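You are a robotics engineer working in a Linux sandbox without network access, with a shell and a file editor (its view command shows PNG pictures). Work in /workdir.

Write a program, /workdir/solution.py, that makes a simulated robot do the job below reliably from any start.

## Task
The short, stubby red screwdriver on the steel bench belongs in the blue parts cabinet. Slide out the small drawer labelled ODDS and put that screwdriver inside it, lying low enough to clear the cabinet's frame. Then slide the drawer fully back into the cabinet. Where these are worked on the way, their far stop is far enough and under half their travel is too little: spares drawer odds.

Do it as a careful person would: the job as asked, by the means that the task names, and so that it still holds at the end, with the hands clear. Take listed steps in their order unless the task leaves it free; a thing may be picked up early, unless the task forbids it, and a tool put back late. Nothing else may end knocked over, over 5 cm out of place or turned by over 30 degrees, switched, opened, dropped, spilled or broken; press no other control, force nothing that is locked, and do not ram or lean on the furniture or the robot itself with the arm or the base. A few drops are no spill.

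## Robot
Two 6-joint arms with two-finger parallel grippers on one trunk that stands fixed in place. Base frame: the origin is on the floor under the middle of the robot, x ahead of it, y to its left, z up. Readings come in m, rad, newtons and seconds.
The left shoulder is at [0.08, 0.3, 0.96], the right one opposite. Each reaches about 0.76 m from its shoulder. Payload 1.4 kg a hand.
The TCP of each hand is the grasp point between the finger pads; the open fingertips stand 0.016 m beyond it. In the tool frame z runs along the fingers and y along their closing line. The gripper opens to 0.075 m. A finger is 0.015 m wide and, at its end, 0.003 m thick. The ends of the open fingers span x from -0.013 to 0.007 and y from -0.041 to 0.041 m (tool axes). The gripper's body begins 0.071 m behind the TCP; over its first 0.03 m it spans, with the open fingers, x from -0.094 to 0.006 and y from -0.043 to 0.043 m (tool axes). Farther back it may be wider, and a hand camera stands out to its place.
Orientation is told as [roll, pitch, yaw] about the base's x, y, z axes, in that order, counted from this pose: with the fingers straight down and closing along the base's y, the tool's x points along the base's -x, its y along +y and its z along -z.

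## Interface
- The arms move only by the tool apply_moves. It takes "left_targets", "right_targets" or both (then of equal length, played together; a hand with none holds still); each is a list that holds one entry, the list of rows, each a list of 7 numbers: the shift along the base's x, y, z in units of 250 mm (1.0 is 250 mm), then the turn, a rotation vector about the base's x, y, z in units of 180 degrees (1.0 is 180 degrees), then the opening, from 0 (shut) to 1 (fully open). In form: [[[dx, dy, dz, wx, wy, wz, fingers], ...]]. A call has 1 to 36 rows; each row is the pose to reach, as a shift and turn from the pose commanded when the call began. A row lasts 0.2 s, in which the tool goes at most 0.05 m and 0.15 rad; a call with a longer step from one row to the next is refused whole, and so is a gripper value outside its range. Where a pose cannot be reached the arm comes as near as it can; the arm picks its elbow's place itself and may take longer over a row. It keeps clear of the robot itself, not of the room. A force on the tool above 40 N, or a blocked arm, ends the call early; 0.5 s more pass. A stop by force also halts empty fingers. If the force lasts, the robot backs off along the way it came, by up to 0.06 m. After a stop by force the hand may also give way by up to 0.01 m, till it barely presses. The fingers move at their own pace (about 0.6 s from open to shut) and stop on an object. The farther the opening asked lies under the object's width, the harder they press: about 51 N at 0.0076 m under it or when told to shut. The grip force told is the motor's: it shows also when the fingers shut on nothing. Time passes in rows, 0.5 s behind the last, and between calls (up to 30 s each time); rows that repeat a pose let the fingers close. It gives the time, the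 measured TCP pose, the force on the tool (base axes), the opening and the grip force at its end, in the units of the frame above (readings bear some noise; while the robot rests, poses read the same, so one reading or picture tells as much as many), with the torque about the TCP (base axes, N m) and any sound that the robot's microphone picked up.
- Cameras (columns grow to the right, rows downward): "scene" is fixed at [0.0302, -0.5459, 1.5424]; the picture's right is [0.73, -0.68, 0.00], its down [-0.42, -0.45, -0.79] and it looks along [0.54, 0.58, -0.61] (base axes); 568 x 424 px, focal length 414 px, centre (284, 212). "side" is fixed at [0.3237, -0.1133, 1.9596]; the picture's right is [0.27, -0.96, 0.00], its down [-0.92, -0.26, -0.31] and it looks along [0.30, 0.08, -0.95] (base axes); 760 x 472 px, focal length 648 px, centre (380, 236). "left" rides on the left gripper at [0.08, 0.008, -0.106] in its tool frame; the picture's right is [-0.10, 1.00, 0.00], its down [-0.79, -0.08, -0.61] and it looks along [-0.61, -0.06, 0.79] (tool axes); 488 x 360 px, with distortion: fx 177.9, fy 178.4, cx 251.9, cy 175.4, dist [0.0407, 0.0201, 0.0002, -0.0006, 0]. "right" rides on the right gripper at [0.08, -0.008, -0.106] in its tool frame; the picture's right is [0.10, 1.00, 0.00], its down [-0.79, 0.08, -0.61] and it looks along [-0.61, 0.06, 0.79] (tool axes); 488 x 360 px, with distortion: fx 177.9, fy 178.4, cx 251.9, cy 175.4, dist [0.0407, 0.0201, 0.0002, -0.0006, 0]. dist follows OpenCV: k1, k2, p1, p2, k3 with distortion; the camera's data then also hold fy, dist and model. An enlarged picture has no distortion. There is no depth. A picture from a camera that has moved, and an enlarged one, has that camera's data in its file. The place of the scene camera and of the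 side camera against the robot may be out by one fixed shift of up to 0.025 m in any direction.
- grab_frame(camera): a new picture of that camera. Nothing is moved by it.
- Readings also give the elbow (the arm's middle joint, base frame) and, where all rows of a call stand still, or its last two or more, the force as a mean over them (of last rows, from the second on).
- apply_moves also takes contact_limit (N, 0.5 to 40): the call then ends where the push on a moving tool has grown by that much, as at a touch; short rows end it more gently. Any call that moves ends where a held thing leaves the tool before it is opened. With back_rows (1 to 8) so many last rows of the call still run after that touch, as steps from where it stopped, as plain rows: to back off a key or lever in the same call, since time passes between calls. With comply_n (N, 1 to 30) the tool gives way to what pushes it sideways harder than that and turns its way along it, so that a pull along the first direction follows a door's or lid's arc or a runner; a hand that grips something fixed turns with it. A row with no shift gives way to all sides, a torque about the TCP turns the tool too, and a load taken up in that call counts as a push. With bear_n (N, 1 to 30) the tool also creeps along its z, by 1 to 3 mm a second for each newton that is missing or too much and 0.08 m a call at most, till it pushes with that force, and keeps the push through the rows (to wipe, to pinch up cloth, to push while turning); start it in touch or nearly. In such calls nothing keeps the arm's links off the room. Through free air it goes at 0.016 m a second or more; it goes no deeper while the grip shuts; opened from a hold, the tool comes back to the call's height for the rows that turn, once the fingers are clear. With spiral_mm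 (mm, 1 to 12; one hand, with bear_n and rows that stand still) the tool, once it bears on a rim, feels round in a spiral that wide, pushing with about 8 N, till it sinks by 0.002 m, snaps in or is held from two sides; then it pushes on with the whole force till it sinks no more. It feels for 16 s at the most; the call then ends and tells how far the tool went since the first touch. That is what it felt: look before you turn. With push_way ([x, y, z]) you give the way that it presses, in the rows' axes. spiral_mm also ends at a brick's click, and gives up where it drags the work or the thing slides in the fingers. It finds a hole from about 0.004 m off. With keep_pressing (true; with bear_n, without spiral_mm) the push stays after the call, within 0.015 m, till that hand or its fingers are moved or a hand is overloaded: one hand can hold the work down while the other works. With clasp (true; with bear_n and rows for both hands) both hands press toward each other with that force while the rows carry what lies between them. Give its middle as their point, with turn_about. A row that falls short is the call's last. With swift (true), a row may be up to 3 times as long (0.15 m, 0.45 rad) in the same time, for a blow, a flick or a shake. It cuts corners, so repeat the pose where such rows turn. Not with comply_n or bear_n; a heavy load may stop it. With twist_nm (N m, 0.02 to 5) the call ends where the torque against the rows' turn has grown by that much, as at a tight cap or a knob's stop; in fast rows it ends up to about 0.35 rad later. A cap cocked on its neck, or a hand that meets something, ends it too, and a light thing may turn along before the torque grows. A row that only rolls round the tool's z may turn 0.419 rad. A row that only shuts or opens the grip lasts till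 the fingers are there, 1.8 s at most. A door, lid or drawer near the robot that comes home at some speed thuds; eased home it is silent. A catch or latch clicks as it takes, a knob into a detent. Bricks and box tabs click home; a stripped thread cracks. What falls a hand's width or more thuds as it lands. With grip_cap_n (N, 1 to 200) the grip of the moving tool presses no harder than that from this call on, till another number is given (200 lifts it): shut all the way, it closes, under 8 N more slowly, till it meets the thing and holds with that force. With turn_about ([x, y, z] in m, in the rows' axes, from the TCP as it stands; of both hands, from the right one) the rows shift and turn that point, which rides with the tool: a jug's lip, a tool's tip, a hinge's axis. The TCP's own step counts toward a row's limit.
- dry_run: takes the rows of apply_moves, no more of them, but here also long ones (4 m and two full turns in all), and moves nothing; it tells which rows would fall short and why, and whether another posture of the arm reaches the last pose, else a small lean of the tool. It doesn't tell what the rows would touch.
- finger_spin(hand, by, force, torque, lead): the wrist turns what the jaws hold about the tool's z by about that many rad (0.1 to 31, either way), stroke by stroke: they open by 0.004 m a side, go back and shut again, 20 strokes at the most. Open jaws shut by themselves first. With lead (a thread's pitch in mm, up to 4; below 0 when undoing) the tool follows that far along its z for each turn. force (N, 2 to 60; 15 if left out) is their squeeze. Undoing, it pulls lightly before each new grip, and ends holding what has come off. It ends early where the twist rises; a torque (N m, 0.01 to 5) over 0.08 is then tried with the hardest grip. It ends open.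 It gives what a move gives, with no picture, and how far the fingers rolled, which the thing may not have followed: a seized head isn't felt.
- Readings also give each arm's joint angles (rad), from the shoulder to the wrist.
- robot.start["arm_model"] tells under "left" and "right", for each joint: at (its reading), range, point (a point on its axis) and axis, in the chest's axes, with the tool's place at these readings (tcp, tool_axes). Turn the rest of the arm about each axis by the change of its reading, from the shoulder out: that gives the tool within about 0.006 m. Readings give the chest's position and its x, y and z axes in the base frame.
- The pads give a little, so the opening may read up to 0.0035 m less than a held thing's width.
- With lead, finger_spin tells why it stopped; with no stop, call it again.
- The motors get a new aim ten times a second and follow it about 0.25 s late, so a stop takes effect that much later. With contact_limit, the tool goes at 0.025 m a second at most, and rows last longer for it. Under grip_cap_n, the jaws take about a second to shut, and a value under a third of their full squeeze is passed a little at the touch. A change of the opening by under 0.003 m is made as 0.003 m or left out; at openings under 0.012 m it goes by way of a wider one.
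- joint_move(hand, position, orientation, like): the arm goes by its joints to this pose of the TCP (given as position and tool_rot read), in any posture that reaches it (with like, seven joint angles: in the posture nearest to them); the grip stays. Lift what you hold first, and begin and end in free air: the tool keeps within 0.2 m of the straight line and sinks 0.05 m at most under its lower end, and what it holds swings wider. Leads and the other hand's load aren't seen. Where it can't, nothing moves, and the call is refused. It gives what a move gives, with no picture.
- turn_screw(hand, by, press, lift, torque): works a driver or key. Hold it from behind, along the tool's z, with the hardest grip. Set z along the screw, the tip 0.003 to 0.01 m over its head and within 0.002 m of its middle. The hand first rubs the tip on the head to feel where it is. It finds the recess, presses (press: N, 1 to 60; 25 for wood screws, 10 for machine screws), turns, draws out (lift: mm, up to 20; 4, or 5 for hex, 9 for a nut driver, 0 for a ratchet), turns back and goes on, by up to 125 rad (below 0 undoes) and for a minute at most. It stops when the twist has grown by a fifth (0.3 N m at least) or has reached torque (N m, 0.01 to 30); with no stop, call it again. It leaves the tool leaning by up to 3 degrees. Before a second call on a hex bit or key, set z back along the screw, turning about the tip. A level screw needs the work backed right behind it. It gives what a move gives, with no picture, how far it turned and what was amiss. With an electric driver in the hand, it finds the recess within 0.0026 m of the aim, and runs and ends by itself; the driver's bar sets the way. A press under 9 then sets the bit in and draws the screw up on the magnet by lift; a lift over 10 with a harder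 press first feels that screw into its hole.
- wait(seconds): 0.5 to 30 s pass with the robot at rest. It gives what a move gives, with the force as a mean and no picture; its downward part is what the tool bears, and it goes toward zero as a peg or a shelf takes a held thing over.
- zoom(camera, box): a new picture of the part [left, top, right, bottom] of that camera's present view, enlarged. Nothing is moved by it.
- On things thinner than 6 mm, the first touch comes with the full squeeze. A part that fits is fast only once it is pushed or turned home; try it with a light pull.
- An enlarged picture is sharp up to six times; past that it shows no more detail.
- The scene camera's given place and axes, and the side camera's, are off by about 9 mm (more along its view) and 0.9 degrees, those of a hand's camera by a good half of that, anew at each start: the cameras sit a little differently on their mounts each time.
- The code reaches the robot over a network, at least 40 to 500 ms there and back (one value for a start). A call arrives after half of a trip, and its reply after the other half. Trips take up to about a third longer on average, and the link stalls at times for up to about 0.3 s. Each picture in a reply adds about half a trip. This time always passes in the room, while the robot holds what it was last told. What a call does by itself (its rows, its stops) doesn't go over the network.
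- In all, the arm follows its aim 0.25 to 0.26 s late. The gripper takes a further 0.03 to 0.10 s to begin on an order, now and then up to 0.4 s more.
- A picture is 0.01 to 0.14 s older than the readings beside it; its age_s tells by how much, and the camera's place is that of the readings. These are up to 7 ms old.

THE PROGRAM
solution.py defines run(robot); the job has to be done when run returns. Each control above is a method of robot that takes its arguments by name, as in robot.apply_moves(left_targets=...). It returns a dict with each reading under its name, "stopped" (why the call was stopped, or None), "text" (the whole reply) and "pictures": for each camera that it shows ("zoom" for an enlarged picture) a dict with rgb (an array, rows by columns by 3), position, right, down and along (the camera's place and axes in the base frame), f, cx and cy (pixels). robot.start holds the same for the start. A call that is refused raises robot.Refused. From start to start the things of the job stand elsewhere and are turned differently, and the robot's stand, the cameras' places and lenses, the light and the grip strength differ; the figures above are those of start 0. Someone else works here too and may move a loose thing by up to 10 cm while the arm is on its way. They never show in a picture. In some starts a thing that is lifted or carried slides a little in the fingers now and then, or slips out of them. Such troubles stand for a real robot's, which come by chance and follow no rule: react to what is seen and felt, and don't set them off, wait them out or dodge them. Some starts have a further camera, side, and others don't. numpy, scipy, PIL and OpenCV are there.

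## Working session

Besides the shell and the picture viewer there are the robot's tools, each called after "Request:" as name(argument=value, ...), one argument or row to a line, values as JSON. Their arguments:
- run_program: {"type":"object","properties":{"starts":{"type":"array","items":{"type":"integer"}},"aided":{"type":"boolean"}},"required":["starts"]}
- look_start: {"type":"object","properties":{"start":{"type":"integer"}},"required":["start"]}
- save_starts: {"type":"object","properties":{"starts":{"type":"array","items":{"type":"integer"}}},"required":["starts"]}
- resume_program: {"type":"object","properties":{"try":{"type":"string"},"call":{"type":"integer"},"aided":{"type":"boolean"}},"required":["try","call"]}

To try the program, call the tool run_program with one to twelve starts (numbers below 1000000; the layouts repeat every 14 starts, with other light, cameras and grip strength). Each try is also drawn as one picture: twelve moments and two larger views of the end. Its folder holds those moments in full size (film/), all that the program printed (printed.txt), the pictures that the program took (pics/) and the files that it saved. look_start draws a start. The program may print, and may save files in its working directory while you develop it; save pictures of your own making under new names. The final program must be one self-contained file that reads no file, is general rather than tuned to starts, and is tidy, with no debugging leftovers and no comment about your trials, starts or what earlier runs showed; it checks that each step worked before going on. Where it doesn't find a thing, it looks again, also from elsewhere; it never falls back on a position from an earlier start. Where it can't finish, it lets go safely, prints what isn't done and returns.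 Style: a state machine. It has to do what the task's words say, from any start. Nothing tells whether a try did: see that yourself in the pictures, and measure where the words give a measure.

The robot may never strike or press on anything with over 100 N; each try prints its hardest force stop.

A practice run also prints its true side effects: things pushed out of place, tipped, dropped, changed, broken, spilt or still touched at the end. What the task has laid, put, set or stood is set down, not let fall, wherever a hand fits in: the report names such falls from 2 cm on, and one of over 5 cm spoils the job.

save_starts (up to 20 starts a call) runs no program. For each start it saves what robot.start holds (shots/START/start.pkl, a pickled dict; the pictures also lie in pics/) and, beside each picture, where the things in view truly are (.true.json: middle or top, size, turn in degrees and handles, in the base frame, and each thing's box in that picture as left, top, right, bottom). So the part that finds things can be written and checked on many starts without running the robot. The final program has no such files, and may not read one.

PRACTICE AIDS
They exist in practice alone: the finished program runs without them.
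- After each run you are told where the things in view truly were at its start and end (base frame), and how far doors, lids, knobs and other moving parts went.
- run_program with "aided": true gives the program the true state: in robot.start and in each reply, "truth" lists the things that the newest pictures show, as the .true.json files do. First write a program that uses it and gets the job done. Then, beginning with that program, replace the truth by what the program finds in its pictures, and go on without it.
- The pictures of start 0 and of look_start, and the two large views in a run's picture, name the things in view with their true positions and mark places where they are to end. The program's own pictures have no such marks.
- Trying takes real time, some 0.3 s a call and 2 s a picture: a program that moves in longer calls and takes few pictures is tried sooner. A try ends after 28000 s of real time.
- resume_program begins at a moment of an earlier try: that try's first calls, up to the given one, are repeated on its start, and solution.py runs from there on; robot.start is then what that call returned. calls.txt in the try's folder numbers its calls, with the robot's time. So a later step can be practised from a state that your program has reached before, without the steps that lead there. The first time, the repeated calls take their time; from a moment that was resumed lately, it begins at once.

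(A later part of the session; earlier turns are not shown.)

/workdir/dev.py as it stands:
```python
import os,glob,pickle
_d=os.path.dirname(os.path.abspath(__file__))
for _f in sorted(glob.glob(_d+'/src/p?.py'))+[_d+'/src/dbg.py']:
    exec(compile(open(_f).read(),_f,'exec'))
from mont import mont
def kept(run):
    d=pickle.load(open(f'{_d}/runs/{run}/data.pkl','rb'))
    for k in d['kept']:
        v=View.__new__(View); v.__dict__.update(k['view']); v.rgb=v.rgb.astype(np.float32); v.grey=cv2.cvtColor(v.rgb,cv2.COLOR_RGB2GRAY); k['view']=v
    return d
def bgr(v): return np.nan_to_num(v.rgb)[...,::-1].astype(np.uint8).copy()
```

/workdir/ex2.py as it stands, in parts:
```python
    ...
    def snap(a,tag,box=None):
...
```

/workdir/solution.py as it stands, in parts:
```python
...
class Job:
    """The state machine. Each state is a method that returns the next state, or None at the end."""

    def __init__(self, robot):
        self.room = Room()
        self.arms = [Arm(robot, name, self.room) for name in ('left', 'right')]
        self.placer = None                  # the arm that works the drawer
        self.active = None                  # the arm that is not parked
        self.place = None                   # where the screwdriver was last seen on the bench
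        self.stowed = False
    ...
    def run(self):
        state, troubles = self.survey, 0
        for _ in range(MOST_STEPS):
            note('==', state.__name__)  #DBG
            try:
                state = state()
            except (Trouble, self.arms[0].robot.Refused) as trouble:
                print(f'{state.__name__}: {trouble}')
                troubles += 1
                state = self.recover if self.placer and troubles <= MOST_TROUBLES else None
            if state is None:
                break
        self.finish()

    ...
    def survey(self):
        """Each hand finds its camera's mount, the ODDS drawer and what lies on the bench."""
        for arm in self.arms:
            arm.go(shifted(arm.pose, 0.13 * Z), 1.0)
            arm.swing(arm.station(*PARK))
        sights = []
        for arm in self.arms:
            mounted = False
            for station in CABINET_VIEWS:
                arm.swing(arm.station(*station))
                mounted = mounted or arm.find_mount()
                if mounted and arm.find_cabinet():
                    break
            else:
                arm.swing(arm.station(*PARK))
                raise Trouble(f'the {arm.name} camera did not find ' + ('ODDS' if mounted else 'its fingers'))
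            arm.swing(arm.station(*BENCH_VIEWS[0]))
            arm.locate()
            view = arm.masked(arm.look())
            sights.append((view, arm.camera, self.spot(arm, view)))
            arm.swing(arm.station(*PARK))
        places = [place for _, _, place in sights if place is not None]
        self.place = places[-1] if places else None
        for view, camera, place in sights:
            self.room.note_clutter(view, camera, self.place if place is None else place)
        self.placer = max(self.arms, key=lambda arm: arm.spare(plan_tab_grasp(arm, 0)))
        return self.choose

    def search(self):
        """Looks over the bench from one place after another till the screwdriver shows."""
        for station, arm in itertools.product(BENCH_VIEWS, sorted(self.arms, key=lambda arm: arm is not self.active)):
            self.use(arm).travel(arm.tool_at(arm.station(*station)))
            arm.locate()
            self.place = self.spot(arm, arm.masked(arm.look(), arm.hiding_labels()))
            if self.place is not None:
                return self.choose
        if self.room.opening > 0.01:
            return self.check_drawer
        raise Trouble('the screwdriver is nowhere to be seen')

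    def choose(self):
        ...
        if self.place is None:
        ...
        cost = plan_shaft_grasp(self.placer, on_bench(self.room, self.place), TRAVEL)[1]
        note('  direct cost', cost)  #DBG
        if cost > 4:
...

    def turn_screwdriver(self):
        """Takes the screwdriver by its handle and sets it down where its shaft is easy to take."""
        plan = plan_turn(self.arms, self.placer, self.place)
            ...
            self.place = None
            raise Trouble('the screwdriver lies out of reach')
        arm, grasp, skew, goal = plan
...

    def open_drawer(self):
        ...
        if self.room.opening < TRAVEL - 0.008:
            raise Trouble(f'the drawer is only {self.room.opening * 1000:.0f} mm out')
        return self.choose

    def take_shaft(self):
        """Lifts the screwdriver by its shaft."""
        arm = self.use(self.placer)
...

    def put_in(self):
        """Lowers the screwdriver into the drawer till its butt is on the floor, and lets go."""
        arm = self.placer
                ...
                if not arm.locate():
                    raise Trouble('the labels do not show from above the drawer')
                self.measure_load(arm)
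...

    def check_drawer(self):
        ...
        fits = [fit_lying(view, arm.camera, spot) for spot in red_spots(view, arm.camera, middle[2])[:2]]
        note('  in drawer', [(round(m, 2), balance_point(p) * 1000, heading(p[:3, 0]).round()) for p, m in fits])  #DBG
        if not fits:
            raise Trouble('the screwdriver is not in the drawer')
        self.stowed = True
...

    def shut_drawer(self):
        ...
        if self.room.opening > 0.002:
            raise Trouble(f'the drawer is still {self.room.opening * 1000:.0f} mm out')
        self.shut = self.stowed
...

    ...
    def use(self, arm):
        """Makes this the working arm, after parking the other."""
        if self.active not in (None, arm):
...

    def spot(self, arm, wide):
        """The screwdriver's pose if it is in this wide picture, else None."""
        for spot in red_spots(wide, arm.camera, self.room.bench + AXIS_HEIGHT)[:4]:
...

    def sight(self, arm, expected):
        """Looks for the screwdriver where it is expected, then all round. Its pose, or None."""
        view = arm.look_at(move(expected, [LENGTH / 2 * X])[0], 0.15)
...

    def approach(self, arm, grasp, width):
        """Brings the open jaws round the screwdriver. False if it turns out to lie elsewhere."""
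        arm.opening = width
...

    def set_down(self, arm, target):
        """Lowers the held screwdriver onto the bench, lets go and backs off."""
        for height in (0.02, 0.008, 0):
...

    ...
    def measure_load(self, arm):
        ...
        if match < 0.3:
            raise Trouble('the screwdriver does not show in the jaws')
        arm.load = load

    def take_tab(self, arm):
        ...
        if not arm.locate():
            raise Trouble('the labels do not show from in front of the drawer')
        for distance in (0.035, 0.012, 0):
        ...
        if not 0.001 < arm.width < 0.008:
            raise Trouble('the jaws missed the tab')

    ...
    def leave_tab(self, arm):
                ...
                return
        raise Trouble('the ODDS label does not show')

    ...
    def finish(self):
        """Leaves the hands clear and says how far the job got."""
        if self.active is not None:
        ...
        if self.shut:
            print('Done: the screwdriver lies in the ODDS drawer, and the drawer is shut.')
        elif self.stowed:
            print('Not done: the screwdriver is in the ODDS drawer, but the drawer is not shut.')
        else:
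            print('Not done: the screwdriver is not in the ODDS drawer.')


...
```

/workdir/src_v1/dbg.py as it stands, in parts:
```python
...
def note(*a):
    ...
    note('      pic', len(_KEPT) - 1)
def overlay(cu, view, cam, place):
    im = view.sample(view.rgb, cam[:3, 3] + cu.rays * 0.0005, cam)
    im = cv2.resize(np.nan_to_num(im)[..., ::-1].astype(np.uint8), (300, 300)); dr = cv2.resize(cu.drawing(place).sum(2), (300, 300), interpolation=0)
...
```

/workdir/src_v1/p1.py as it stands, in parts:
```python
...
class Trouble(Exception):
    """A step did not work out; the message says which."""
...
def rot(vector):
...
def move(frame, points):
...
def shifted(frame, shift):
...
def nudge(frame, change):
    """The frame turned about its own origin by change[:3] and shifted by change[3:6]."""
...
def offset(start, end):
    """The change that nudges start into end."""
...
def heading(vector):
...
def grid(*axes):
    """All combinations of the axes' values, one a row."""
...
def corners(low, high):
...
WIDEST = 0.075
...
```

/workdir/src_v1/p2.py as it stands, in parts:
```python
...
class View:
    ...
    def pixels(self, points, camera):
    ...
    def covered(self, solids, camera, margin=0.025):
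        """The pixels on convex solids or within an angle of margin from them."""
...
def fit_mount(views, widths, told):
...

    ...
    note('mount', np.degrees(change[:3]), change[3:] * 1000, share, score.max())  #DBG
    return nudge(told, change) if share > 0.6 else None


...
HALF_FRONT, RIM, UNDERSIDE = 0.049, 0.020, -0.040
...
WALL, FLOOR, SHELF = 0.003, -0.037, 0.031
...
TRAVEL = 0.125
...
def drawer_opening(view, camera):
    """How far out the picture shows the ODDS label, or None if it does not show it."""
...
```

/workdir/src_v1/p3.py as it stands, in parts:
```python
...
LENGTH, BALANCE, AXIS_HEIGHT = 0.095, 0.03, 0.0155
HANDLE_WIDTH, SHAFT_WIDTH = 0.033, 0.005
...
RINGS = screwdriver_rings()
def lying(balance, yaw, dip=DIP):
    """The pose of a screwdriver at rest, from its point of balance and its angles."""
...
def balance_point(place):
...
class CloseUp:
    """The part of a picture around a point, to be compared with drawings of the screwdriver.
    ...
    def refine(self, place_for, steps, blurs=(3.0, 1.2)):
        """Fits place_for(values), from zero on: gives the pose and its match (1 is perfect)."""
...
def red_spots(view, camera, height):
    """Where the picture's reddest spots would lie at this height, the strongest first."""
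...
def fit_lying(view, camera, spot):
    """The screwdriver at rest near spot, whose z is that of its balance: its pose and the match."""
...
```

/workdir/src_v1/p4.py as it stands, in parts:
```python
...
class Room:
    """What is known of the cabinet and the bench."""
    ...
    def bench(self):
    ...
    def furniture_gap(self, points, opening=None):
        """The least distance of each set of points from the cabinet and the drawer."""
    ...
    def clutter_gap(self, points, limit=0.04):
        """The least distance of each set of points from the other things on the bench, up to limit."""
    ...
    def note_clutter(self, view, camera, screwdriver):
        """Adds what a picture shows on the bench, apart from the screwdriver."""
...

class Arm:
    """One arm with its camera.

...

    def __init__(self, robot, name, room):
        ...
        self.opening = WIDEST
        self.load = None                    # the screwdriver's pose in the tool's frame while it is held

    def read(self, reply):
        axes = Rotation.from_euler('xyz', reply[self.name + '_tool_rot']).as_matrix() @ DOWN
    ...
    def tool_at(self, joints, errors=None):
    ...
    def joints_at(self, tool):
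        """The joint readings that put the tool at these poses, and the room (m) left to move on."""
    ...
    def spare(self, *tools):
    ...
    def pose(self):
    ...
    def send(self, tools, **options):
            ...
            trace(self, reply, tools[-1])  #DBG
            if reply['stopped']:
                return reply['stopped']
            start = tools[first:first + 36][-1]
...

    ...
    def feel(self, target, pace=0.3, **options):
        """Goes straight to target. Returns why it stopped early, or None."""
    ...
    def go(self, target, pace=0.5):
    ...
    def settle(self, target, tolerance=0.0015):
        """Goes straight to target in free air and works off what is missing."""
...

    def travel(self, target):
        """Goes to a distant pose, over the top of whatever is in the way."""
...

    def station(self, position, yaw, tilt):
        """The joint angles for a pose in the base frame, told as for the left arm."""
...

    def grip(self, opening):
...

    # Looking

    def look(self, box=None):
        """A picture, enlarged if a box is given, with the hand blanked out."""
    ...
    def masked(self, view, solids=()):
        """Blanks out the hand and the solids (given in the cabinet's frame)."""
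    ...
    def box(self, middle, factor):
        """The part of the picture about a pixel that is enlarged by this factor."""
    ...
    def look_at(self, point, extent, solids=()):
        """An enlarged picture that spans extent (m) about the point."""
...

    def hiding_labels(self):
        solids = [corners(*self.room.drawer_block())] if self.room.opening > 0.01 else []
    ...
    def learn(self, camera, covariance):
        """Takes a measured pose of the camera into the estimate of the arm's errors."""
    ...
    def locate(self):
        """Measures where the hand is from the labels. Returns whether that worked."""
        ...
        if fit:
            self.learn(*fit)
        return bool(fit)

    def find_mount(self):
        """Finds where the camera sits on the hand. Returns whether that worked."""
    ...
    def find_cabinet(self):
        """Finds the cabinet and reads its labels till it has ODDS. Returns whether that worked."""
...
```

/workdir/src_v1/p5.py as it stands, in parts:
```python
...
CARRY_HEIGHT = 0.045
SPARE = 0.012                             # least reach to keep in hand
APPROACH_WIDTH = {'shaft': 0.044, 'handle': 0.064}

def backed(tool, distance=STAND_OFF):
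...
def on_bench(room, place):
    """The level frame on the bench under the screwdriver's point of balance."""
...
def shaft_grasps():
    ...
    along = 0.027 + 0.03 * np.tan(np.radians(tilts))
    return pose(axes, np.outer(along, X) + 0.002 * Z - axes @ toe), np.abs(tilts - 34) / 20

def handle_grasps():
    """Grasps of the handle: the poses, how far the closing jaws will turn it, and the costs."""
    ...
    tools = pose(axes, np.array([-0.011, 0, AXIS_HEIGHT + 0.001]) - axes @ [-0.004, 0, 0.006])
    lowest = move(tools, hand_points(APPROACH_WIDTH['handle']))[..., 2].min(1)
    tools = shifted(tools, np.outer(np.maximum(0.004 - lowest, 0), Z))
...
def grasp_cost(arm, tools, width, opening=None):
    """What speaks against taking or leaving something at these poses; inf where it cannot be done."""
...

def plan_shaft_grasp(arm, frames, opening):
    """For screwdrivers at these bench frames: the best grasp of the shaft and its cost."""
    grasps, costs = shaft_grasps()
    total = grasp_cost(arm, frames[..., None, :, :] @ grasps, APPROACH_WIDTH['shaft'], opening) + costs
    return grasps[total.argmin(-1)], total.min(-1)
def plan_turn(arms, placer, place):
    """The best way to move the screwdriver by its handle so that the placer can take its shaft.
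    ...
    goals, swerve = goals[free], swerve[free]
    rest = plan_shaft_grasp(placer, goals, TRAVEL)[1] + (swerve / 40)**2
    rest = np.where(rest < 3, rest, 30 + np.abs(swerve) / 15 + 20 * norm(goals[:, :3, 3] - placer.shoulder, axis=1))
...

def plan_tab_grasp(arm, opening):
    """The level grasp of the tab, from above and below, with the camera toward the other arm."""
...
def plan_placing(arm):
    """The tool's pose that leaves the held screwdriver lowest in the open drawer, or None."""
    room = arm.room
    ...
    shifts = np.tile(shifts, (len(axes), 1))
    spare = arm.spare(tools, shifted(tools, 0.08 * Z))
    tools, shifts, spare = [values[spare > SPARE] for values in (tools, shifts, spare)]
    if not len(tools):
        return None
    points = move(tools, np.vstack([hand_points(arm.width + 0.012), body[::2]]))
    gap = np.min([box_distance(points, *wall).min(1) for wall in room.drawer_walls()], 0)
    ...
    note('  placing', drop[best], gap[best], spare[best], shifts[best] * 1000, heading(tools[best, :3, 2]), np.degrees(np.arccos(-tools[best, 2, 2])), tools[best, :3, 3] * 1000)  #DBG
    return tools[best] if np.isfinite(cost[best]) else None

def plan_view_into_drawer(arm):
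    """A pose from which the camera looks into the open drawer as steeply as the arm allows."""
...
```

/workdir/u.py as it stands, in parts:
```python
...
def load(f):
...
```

View /workdir/v/a.png

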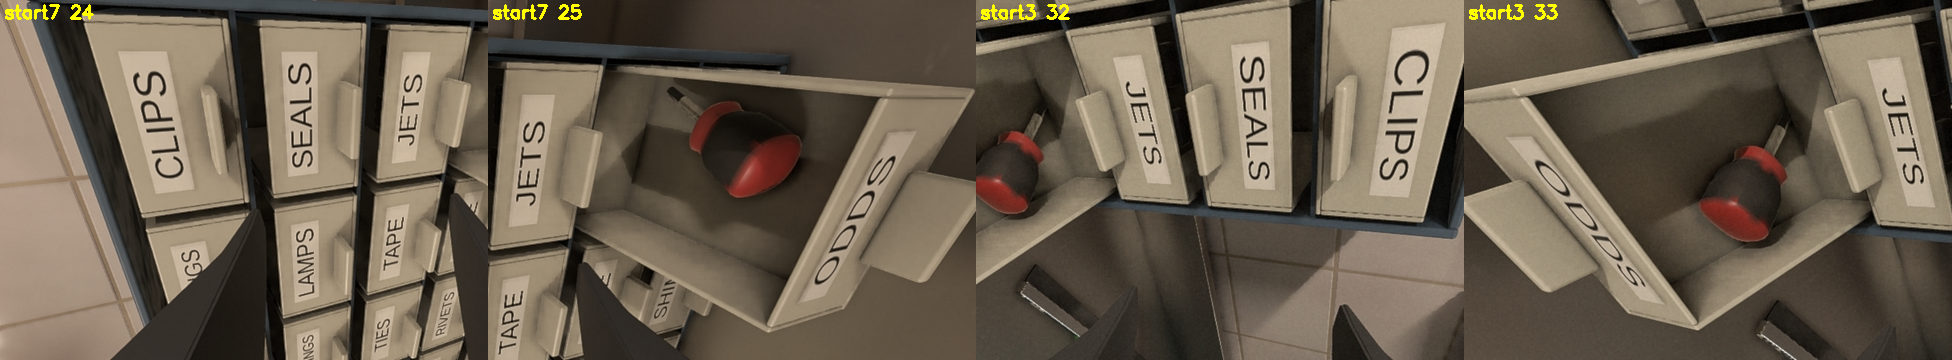

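```bash
cd /workdir && python3 - <<'E'
s=open('src/p2.py').read()
s=s.replace("return nudge(told, change) if share > 0.6 else None","return nudge(told, change) if share > 0.45 and score.max() > 0.5 else None")
open('src/p2.py','w').write(s)

s=open('src/p4.py').read()
a=s.index('    def travel(self'); b=s.index('    def station(')
s=s[:a]+'''    def lower(self, target, way, distances):
        """Comes down to target from these distances along way, till it is there or touches."""
        for distance in distances + (0,) * 4:
            self.go(shifted(target, distance * way), 0.4)
            note('  lower', distance, offset(target, self.pose)[3:] * 1000, self.force)  #DBG
            if distance == 0 and (self.pose[2, 3] < target[2, 3] + 0.0015 or self.force[2] > TOUCH):
                break

    def travel(self, target):
        """Goes to a distant pose, over the top of whatever is in the way."""
        start, end = self.joints, self.joints_at(target)[0]
        raised = [[joints - [0, lift, 0, 0, 0, 0] for joints in (start, end)] for lift in (0.08, 0.2, 0.35, 0.5)]
        folded = [np.r_[joints[0], 0.1, 1.65, 0.6, 0, joints[5]] for joints in (start, end)]
        routes = [[]] + [via for pair in raised for via in (pair[:1], pair[1:], pair)]
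        routes += [folded, [raised[1][0], *folded, raised[1][1]]]
        outline, best = self.outline(), (-np.inf, None)
        for via in routes:
            stations = [start, *via, end]
            path = np.vstack([np.linspace(*pair, 15) for pair in zip(stations, stations[1:])])
            points = move(np.array([self.tool_at(joints) for joints in path]), outline)
            gaps = np.array([self.room.furniture_gap(points), points[..., 2].min(1) - self.room.bench - 0.015,
                             self.room.clutter_gap(points) + 0.015])
            wanted = np.minimum(gaps[:, [0, -1]].min(1) - 0.005, 0.025)
            lack = min(0, np.min(gaps.min(1) - wanted))
            if lack > best[0]:
                best = lack, stations[1:]
            if lack == 0:
                break
        note('  route', len(best[1]), best[0])  #DBG
        if best[0] < -0.012:
            raise Trouble(f'no clear way for the {self.name} arm')
        self.swing(*best[1])

'''+s[b:]
s=s.replace('''class Arm:
    """One arm''','''TOUCH = 5.0                               # upward force (N) that is more than the joints' friction


class Arm:
    """One arm''').replace("one arm\n\nTOUCH","one arm\n\nTOUCH")
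s=s.replace('''        if fit:
            self.learn(*fit)
        return bool(fit)
''','''        if not fit or norm(offset(self.camera, fit[0]) / np.repeat([0.08, 0.03], 3)) > 1:
            return False
        self.learn(*fit)
        return True
''')
open('src/p4.py','w').write(s)

s=open('src/p5.py').read()
s=s.replace("np.outer(along, X) + 0.002 * Z - axes @ toe","np.outer(along, X) + 0.001 * Z - axes @ toe")
s=s.replace("spare = arm.spare(tools, shifted(tools, 0.08 * Z))","spare = arm.spare(tools, shifted(tools, 0.065 * Z), shifted(tools, OVER_DRAWER))")
s=s.replace("SPARE = 0.012 ","OVER_DRAWER = np.array([-0.012, 0, 0.085])  # from where the screwdriver is let go to where it waits\nSPARE = 0.012 ")
open('src/p5.py','w').write(s)
E
cat > src/p6.py <<'E'


# -------------------------------------------------------------------------------------- the job

# Poses in the base frame, as for the left arm: position, yaw and tilt.
PARK = ((0.29, 0.36, 1.06), 12, 12)
CABINET_VIEWS = (((0.47, 0.14, 1.12), -8, 58), ((0.45, 0.02, 1.14), -20, 66), ((0.42, 0.28, 1.16), 8, 66),
                 ((0.36, 0.16, 1.2), -5, 74))
BENCH_VIEWS = (((0.40, 0.16, 1.10), -5, 27), ((0.47, 0.04, 1.12), -25, 38), ((0.44, 0.33, 1.12), 10, 35),
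               ((0.33, 0.12, 1.08), -20, 10))
MATCH = 0.45                              # least match at which the screwdriver counts as seen
AJAR, WIDE_OPEN = 0.002, TRAVEL - 0.008   # the drawer is shut below the one and open above the other
MOST_TROUBLES, MOST_STEPS = 10, 70


class Job:
    """The state machine. Each state is a method that returns the next state, or None at the end."""

    def __init__(self, robot):
        self.failures = (Trouble, robot.Refused)
        self.room = Room()
        self.arms = [Arm(robot, name, self.room) for name in ('left', 'right')]
        self.placer = None                  # the arm that works the drawer
        self.active = None                  # the arm that is not parked
        self.place = None                   # where the screwdriver was last seen on the bench
        self.taken_at = None                # the tool's pose when it last picked the screwdriver up
        self.stowed = self.done = False

    def run(self):
        state, troubles = self.survey, 0
        for _ in range(MOST_STEPS):
            note('==', state.__name__)  #DBG
            try:
                state = state()
            except self.failures as trouble:
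                print(f'{state.__name__}: {trouble}')
                note('!!', trouble)  #DBG
                troubles += 1
                state = self.recover if self.placer and troubles <= MOST_TROUBLES else None
            if state is None:
                break
        self.finish()

    # The states

    def survey(self):
        """Each hand finds its camera's mount, the ODDS drawer and what lies on the bench."""
        for arm in self.arms:
            arm.go(shifted(arm.pose, 0.13 * Z), 1.0)
            arm.swing(arm.station(*PARK))
        sights = {}
        for arm in self.arms:
            if self.get_bearings(arm):
                arm.swing(arm.station(*BENCH_VIEWS[0]))
                arm.locate()
                view = arm.masked(arm.look())
                sights[arm] = view, arm.camera, self.spot(arm, view)
            arm.swing(arm.station(*PARK))
        if not sights:
            raise Trouble('neither hand found the drawer labelled ODDS')
        for _, _, place in sights.values():
            self.place = self.place if place is None else place
        for view, camera, place in sights.values():
            self.room.note_clutter(view, camera, self.place if place is None else place)
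        self.arms = list(sights)
        placer = max(self.arms, key=lambda arm: arm.spare(tab_grasp(arm, 0)))
        if placer.spare(tab_grasp(placer, 0)) < 0:
            raise Trouble('the drawer is out of reach')
        self.placer = placer
        return self.choose

    def search(self):
        """Looks from one place after another till the screwdriver shows."""
        arms = sorted(self.arms, key=lambda arm: arm is not self.active)
        for count, (station, arm) in enumerate(itertools.product(BENCH_VIEWS, arms)):
            self.use(arm).travel(arm.tool_at(arm.station(*station)))
            arm.locate()
            self.place = self.spot(arm, arm.masked(arm.look(), arm.in_the_way()))
            if self.place is not None:
                return self.choose
            if count == 0 and self.room.opening > WIDE_OPEN and self.look_into_drawer():
                return self.shut_drawer
        if self.room.opening > AJAR:        # it may lie hidden under the drawer
            return self.shut_drawer
        raise Trouble('the screwdriver is nowhere to be seen')

    def choose(self):
        """Decides what comes next while the screwdriver is on the bench."""
        if self.place is None:
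            return self.search
        cost = plan_shaft_grasp(self.placer, on_bench(self.room, self.place))[1]
        note('  direct cost', cost)  #DBG
        if cost > 4:
            return self.turn_screwdriver
        return self.take_shaft if self.room.opening > WIDE_OPEN else self.open_drawer

    def turn_screwdriver(self):
        """Takes the screwdriver by its handle and sets it down where its shaft is easy to take."""
        plan = plan_turn(self.arms, self.placer, self.place)
        if plan is None and self.room.opening > AJAR:
            return self.shut_drawer
        if plan is None:
            self.place = None
            raise Trouble('the screwdriver lies out of reach')
        arm, grasp, skew, goal = plan
        note('  turn', arm.name, heading(grasp[:3, 2]), np.degrees(np.arccos(-grasp[2, 2])), skew, goal[:3, 3] * 1000, heading(goal[:3, 0]))  #DBG
        if not self.approach(self.use(arm), grasp, HANDLE_APPROACH):
            return self.choose
        self.pick_up(arm, HANDLE_WIDTH, skew)
        target = goal @ inv(on_bench(self.room, self.taken_at @ arm.load)) @ self.taken_at
        arm.travel(shifted(target, CARRY_HEIGHT * Z))
        arm.locate()
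        expected = target @ arm.load
        self.set_down(arm, target)
        self.place = self.sight(arm, expected)
        return self.choose

    def open_drawer(self):
        """Pulls the drawer out to its far stop."""
        self.work_drawer(TRAVEL)
        if self.room.opening < WIDE_OPEN:
            raise Trouble(f'the drawer is only {self.room.opening * 1000:.0f} mm out')
        return self.choose

    def take_shaft(self):
        """Lifts the screwdriver by its shaft."""
        arm = self.use(self.placer)
        grasp = plan_shaft_grasp(arm, on_bench(self.room, self.place))[0]
        if not self.approach(arm, grasp, SHAFT_APPROACH):
            return self.choose
        self.pick_up(arm, SHAFT_WIDTH)
        return self.put_in

    def put_in(self):
        """Lowers the screwdriver into the drawer till its butt is on the floor, and lets go."""
        arm = self.placer
        self.measure_load(arm)
        arm.travel(shifted(plan_placing(arm), OVER_DRAWER))
        if not arm.locate():
            raise Trouble('the labels do not show from above the drawer')
        self.measure_load(arm)
        target = plan_placing(arm)
        arm.settle(shifted(target, OVER_DRAWER), 0.006)
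        arm.lower(target, Z, (0.066, 0.05, 0.034, 0.018, 0.007))
        snap(arm)  #DBG
        arm.release(0.012)
        snap(arm)  #DBG
        arm.go(shifted(arm.pose, 0.045 * Z))
        arm.go(shifted(target, OVER_DRAWER))
        return self.check_drawer

    def check_drawer(self):
        if not self.look_into_drawer():
            raise Trouble('the screwdriver is not in the drawer')
        return self.shut_drawer

    def shut_drawer(self):
        """Pushes the drawer home."""
        self.work_drawer(0)
        if self.room.opening > AJAR:
            raise Trouble(f'the drawer is still {self.room.opening * 1000:.0f} mm out')
        self.done = self.stowed
        return None if self.done else self.choose

    def recover(self):
        """Frees the hand after a step went wrong and takes the job up again."""
        self.let_go()
        return self.shut_drawer if self.stowed else self.choose

    def finish(self):
        """Leaves the hands clear and says how far the job got."""
        try:
            if not self.done:
                self.let_go()
            self.use(None)
        except self.failures as trouble:
            print(f'finish: {trouble}')
        if self.done:
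            print('Done: the screwdriver lies in the ODDS drawer, and the drawer is shut.')
        elif self.stowed:
            print('Not done: the screwdriver is in the ODDS drawer, but the drawer is not shut.')
        else:
            print('Not done: the screwdriver is not in the ODDS drawer'
                  + (', and the drawer is open.' if self.room.opening > AJAR else '.'))

    # Looking

    def get_bearings(self, arm):
        mounted = False
        for station in CABINET_VIEWS:
            arm.swing(arm.station(*station))
            mounted = mounted or arm.find_mount()
            if mounted and arm.find_cabinet():
                return True
        return False

    def spot(self, arm, wide):
        """The screwdriver's pose if it is in this wide picture, else None."""
        for spot in red_spots(wide, arm.camera, self.room.bench + AXIS_HEIGHT)[:4]:
            if -0.6 < spot[0] < 0:
                place, match = fit_lying(arm.look_at(spot, 0.2, arm.in_the_way()), arm.camera, spot)
                note('  spot', match, balance_point(place) * 1000, heading(place[:3, 0]))  #DBG
                if match > MATCH:
                    return place
        return None

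    def sight(self, arm, expected):
        """Looks for the screwdriver where it is expected, then all round. Its pose, or None."""
        view = arm.look_at(move(expected, [LENGTH / 2 * X])[0], 0.15, arm.in_the_way())
        spot = on_bench(self.room, expected)[:3, 3] + AXIS_HEIGHT * Z
        place, match = fit_lying(view, arm.camera, spot)
        note('  sight', match, balance_point(place) * 1000, heading(place[:3, 0]), np.degrees(np.arcsin(-place[2, 0])))  #DBG
        return place if match > MATCH else self.spot(arm, arm.masked(arm.look(), arm.in_the_way()))

    def measure_load(self, arm):
        """Finds how the screwdriver, held by its shaft, sits in the jaws."""
        pads, held = pose(position=(-0.002, 0, 0.008)), shifted(arm.load, -arm.load[1, 3] * Y)
        centre = move(held, [0.025 * X])[0]
        view = arm.look(arm.box(arm.lens.pixels(centre, arm.mount), 1.8))
        close, best = CloseUp(view, arm.mount, centre, 0.0006, 90), (None, 0.3)
        for swing in (0, 0.2, -0.2, 0.4, -0.4):
            fit = close.refine(
                lambda change: pads @ pose(rot([0, change[0] + swing, change[1]]), change[2:]) @ inv(pads) @ held,
                np.array([0.08, 0.03, 0.003, 0.002, 0.003]), (5.0, 2.5, 1.5))
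            note('  load', fit[1], offset(arm.load, fit[0])[3:] * 1000, np.degrees(offset(arm.load, fit[0])[:3]))  #DBG
            best = max(best, fit, key=lambda candidate: candidate[1])
            if best[1] > MATCH:
                break
        if best[0] is None:
            raise Trouble('the screwdriver does not show in the jaws')
        arm.load = best[0]
        overlay(close, view, arm.mount, arm.load, 0.0006)  #DBG

    def look_into_drawer(self):
        """Whether the screwdriver lies in the open drawer."""
        arm = self.use(self.placer)
        arm.opening = WIDEST
        arm.travel(plan_view_into_drawer(arm))
        arm.locate()
        middle = np.array([-self.room.opening / 2, 0, FLOOR + AXIS_HEIGHT])
        view = arm.look_at(middle, 0.19)
        mouth = corners((WALL - self.room.opening, WALL - HALF_FRONT, RIM), (0.01, HALF_FRONT - WALL, RIM))
        view.grey[~view.covered([mouth], arm.camera, 0)] = np.nan
        fits = [fit_lying(view, arm.camera, spot) for spot in red_spots(view, arm.camera, middle[2])[:2]]
        note('  in drawer', *[x for p, m in fits for x in (m, balance_point(p) * 1000, heading(p[:3, 0]))])  #DBG
        self.stowed = any(match > 0.15 for _, match in fits)
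        return self.stowed

    # Handling

    def use(self, arm):
        """Makes this the working arm, after parking the other."""
        if self.active not in (None, arm):
            self.active.travel(self.active.tool_at(self.active.station(*PARK)))
        self.active = arm
        return arm

    def approach(self, arm, grasp, width):
        """Brings the open jaws round the screwdriver. False if it turns out to lie elsewhere."""
        planned = on_bench(self.room, self.place)
        arm.opening = width
        arm.travel(backed(planned @ grasp))
        arm.locate()
        for distance in (0.04, 0.025):
            self.place = self.sight(arm, self.place)
            if self.place is None:
                return False
            target = on_bench(self.room, self.place) @ grasp
            change = offset(planned, on_bench(self.room, self.place))
            if norm(change[3:]) > 0.015 or norm(change[:3]) > 0.2 or arm.spare(target) < SPARE / 3:
                return False
            arm.settle(backed(target, distance), 0.004)
        arm.lower(target, -target[:3, 2], (0.013, 0.005))
        return True

    def pick_up(self, arm, width, skew=0):
        """Shuts the jaws on a part of this width, which turns it by skew, and lifts it."""
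        arm.grip(0)
        if abs(arm.width - width) > 0.002 + 0.25 * width:
            raise Trouble('the jaws did not get the screwdriver as planned')
        place = nudge(shifted(self.place, BALANCE * self.place[:3, 0]), np.r_[np.radians(skew) * Z, 0, 0, 0])
        self.taken_at, self.place = arm.pose, None
        arm.hold(inv(arm.pose) @ place @ pose(position=-BALANCE * X))
        arm.go(shifted(arm.pose, (CARRY_HEIGHT + 0.005) * Z))

    def set_down(self, arm, target):
        """Lowers the held screwdriver onto the bench, lets go and backs off."""
        arm.lower(target, Z, (0.02, 0.008))
        arm.release(0.024)
        arm.go(backed(arm.pose))

    def let_go(self):
        """Puts back what the working hand holds, opens it and backs it off."""
        arm = self.active
        if arm is None:
            return
        if arm.load is not None:
            lowest = move(self.taken_at @ arm.load, RINGS.reshape(-1, 3))[:, 2].min()
            target = shifted(self.taken_at, max(self.room.bench - lowest, 0) * Z)
            if self.room.furniture_gap(move(arm.pose, arm.outline())) < 0.005:
                arm.go(shifted(arm.pose, max(0.11 - arm.pose[2, 3], 0) * Z))
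            arm.travel(shifted(target, CARRY_HEIGHT * Z))
            self.set_down(arm, target)
            return
        arm.grip(max(arm.opening, arm.width + 0.02))
        if self.room.furniture_gap(move(arm.pose, arm.outline())) < 0.005:
            arm.go(shifted(arm.pose, max(0.11 - arm.pose[2, 3], 0) * Z))
        elif arm.pose[2, 3] < self.room.bench + 0.05:
            arm.go(backed(arm.pose))

    def work_drawer(self, goal):
        """Takes the tab, slides the drawer to the stop at goal and looks how far out it then is."""
        arm = self.use(self.placer)
        target = tab_grasp(arm, self.room.opening)
        arm.opening = 0.04
        arm.travel(backed(target, 0.06))
        if not arm.locate():
            raise Trouble('the labels do not show from in front of the drawer')
        try:
            for distance in (0.035, 0.012, 0):
                arm.settle(backed(target, distance), 0.002 + distance / 15)
            arm.grip(0)
            note('  tab', arm.width, offset(target, arm.pose)[3:] * 1000, arm.force)  #DBG
            if not 0.002 < arm.width < 0.009:
                raise Trouble('the jaws missed the tab')
            self.slide(arm, goal)
        finally:
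            arm.grip(0.056)
            arm.go(shifted(arm.pose, (-0.03, 0, 0.004)))
            self.measure_opening(arm)

    def slide(self, arm, goal):
        """Slides the gripped drawer toward goal; the last short steps feel for its stop."""
        way = np.sign(goal - self.room.opening + (1e-6 if goal else -1e-6))
        origin, strain, drags = arm.pose[0, 3] + self.room.opening, 0, []
        for _ in range(24):
            before, left = self.room.opening, (goal - self.room.opening) * way
            step = np.clip(left - 0.004, 0.0015, 0.04)
            stopped = arm.feel(shifted(arm.pose, -way * step * X), 0.25)
            self.room.opening = origin - arm.pose[0, 3]
            note('  slide', step * 1000, self.room.opening * 1000, arm.pose[1:3, 3] * 1000, arm.force, arm.width, stopped)  #DBG
            gained = (self.room.opening - before) * way
            strain = strain + step - gained if gained < 0.6 * step else 0
            drags.append(arm.force[0] * way)
            at_stop = left < 0.006 and (drags[-1] > max(np.median(drags[:3]), 5) + 9 or strain > 0.006)
            if stopped or at_stop or arm.width < 0.002 or left < -0.008:
                break
        self.room.opening = np.clip(self.room.opening, 0, TRAVEL)

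    def measure_opening(self, arm):
        arm.opening = WIDEST
        for shift in ((-0.06, 0, 0.025), (-0.02, 0.03 * arm.side, 0.03), (-0.06, -0.06 * arm.side, 0)):
            arm.go(shifted(arm.pose, shift))
            arm.locate()
            opening = drawer_opening(arm.look_at(-self.room.opening * X, 0.13), arm.camera)
            note('  opening', opening and opening * 1000)  #DBG
            if opening is not None:
                self.room.opening = np.clip(opening, 0, TRAVEL)
                return
        raise Trouble('the ODDS label does not show')


def run(robot):
    Job(robot).run()
E
python3 - <<'E'
s=open('/workdir/src/p5.py').read()
s=s.replace("APPROACH_WIDTH = {'shaft': 0.044, 'handle': 0.064}","SHAFT_APPROACH, HANDLE_APPROACH = 0.044, 0.064      # openings of the jaws on the way in").replace("APPROACH_WIDTH['shaft']","SHAFT_APPROACH").replace("APPROACH_WIDTH['handle']","HANDLE_APPROACH")
s=s.replace("def plan_shaft_grasp(arm, frames, opening):","def plan_shaft_grasp(arm, frames):").replace("SHAFT_APPROACH, opening) + costs","SHAFT_APPROACH, TRAVEL) + costs").replace("plan_shaft_grasp(placer, goals, TRAVEL)","plan_shaft_grasp(placer, goals)")
s=s.replace("plan_tab_grasp","tab_grasp")
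s=s.replace("lowest in the open drawer, or None.","lowest in the open drawer.")
s=s.replace('''    if not len(tools):
        return None
''','''    if not len(tools):
        raise Trouble('the open drawer is out of reach')
''').replace('''    return tools[best] if np.isfinite(cost[best]) else None''','''    if np.isinf(cost[best]):
        raise Trouble('the screwdriver, held as it is, does not go into the drawer')
    return tools[best]''')
open('/workdir/src/p5.py','w').write(s)
s=open('/workdir/src/p4.py').read()
s=s.replace("hiding_labels","in_the_way").replace("    def in_the_way(self):\n",'    def in_the_way(self):\n        """The solids, besides the hand, that hide a part of the cabinet or the bench."""\n')
s=s.replace('''            if reply['stopped']:
                return''','''            if self.load is not None and self.width < 0.4 * self.held_width:
                self.load = None
                raise Trouble('the screwdriver slipped out of the jaws')
            if reply['stopped']:
                return''')
s=s.replace('''    # Looking
''','''    def hold(self, load):
        self.load, self.held_width = load, self.width

    def release(self, play):
        self.load = None
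        self.grip(self.width + play)

    # Looking
''').replace('''while it is held
''','''while it is held
        self.held_width = 0.0
''')
open('/workdir/src/p4.py','w').write(s)
s=open('/workdir/src/dbg.py').read()
s=s.replace("def overlay(cu, view, cam, place):","def snap(arm):\n    arm.look([100, 0, 400, 221])\ndef overlay(cu, view, cam, place, step):").replace("cu.rays * 0.0005","cu.rays * step")
open('/workdir/src/dbg.py','w').write(s)
E
./build.sh dbg
cat > t16.py <<'E'
from dev import *
import dev; dev.note=lambda *a:None
class Fake:
    start=pickle.load(open('shots/0/start.pkl','rb')); Refused=KeyError
for nm,o in(('A',[.751,.018,1.003]),('B',[.801,-.133,1.003])):
    o=np.array(o); room=Room(); room.cells=grid(range(6),range(-1,4)); arms=[Arm(Fake,n,room) for n in('left','right')]
    for a in arms: a.errors[6:9]=-o
    G,sk,c=handle_grasps(); print(nm,'feasible yaws of 12; cols y=-.2...3')
    for x in np.arange(.38,o[0]-.05,.04):
        row=[]
        for y in np.arange(-.2,.31,.05):
            n=0
            for yaw in range(0,360,30):
                f=on_bench(room,lying(np.array([x,y,.8955])-o,yaw)); n+=min(grasp_cost(a,f@G,HANDLE_APPROACH).min() for a in arms)<np.inf
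            row.append(int(n))
        print(round(x,2),row)
E
python3 t16.py
```

```text
1469 solution.py
A feasible yaws of 12; cols y=-.2...3
0.38 [12, 12, 12, 12, 12, 12, 12, 12, 12, 12, 12]
0.42 [12, 12, 12, 12, 12, 12, 12, 12, 12, 12, 12]
0.46 [12, 12, 12, 12, 12, 12, 12, 12, 12, 12, 12]
0.5 [12, 12, 12, 12, 12, 12, 12, 12, 12, 12, 12]
0.54 [12, 12, 12, 12, 12, 12, 12, 12, 12, 12, 12]
0.58 [12, 12, 12, 12, 12, 12, 12, 12, 12, 12, 12]
0.62 [12, 12, 12, 12, 12, 12, 12, 12, 12, 12, 12]
0.66 [12, 12, 9, 4, 0, 4, 9, 12, 12, 12, 12]
0.7 [0, 0, 0, 0, 0, 0, 0, 0, 0, 0, 0]
B feasible yaws of 12; cols y=-.2...3
0.38 [12, 12, 12, 12, 12, 12, 12, 12, 12, 12, 12]
0.42 [12, 12, 12, 12, 12, 12, 12, 12, 12, 12, 12]
0.46 [12, 12, 12, 12, 12, 12, 12, 12, 12, 12, 12]
0.5 [12, 12, 12, 12, 12, 12, 12, 12, 12, 12, 12]
0.54 [12, 12, 12, 12, 12, 12, 12, 12, 12, 12, 12]
0.58 [12, 12, 12, 12, 12, 12, 12, 12, 12, 12, 12]
0.62 [12, 12, 12, 12, 12, 12, 12, 12, 12, 12, 12]
0.66 [12, 12, 9, 4, 0, 4, 9, 12, 12, 12, 12]
0.7 [4, 1, 0, 0, 0, 0, 0, 1, 4, 5, 5]
0.74 [0, 0, 0, 0, 0, 0, 0, 0, 0, 0, 0]
```

```bash
cd /workdir && ls && wc -l src/*.py solution.py
```

```text
__pycache__
build.sh
d1.py
dev.py
ex1.py
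ex2.py
he.pkl
lg.sh
lib0.py
lib1.py
m.py
meas1.py
meas2.py
mont.py
obs.pkl
opt1.py
pics
runs
sd.pkl
shots
solution.py
src
src_v1
start0
summ.py
t1.py
t10.py
t11.py
t12.py
t13.py
t14.py
t15.py
t16.py
t2.py
t3.py
t4.py
t5.py
t6.py
t7.py
t8.py
t9.py
u.py
v
vis1.py
    28 src/dbg.py
   152 src/p1.py
   269 src/p2.py
   144 src/p3.py
   370 src/p4.py
   142 src/p5.py
   364 src/p6.py
  1469 solution.py
  2938 total
```

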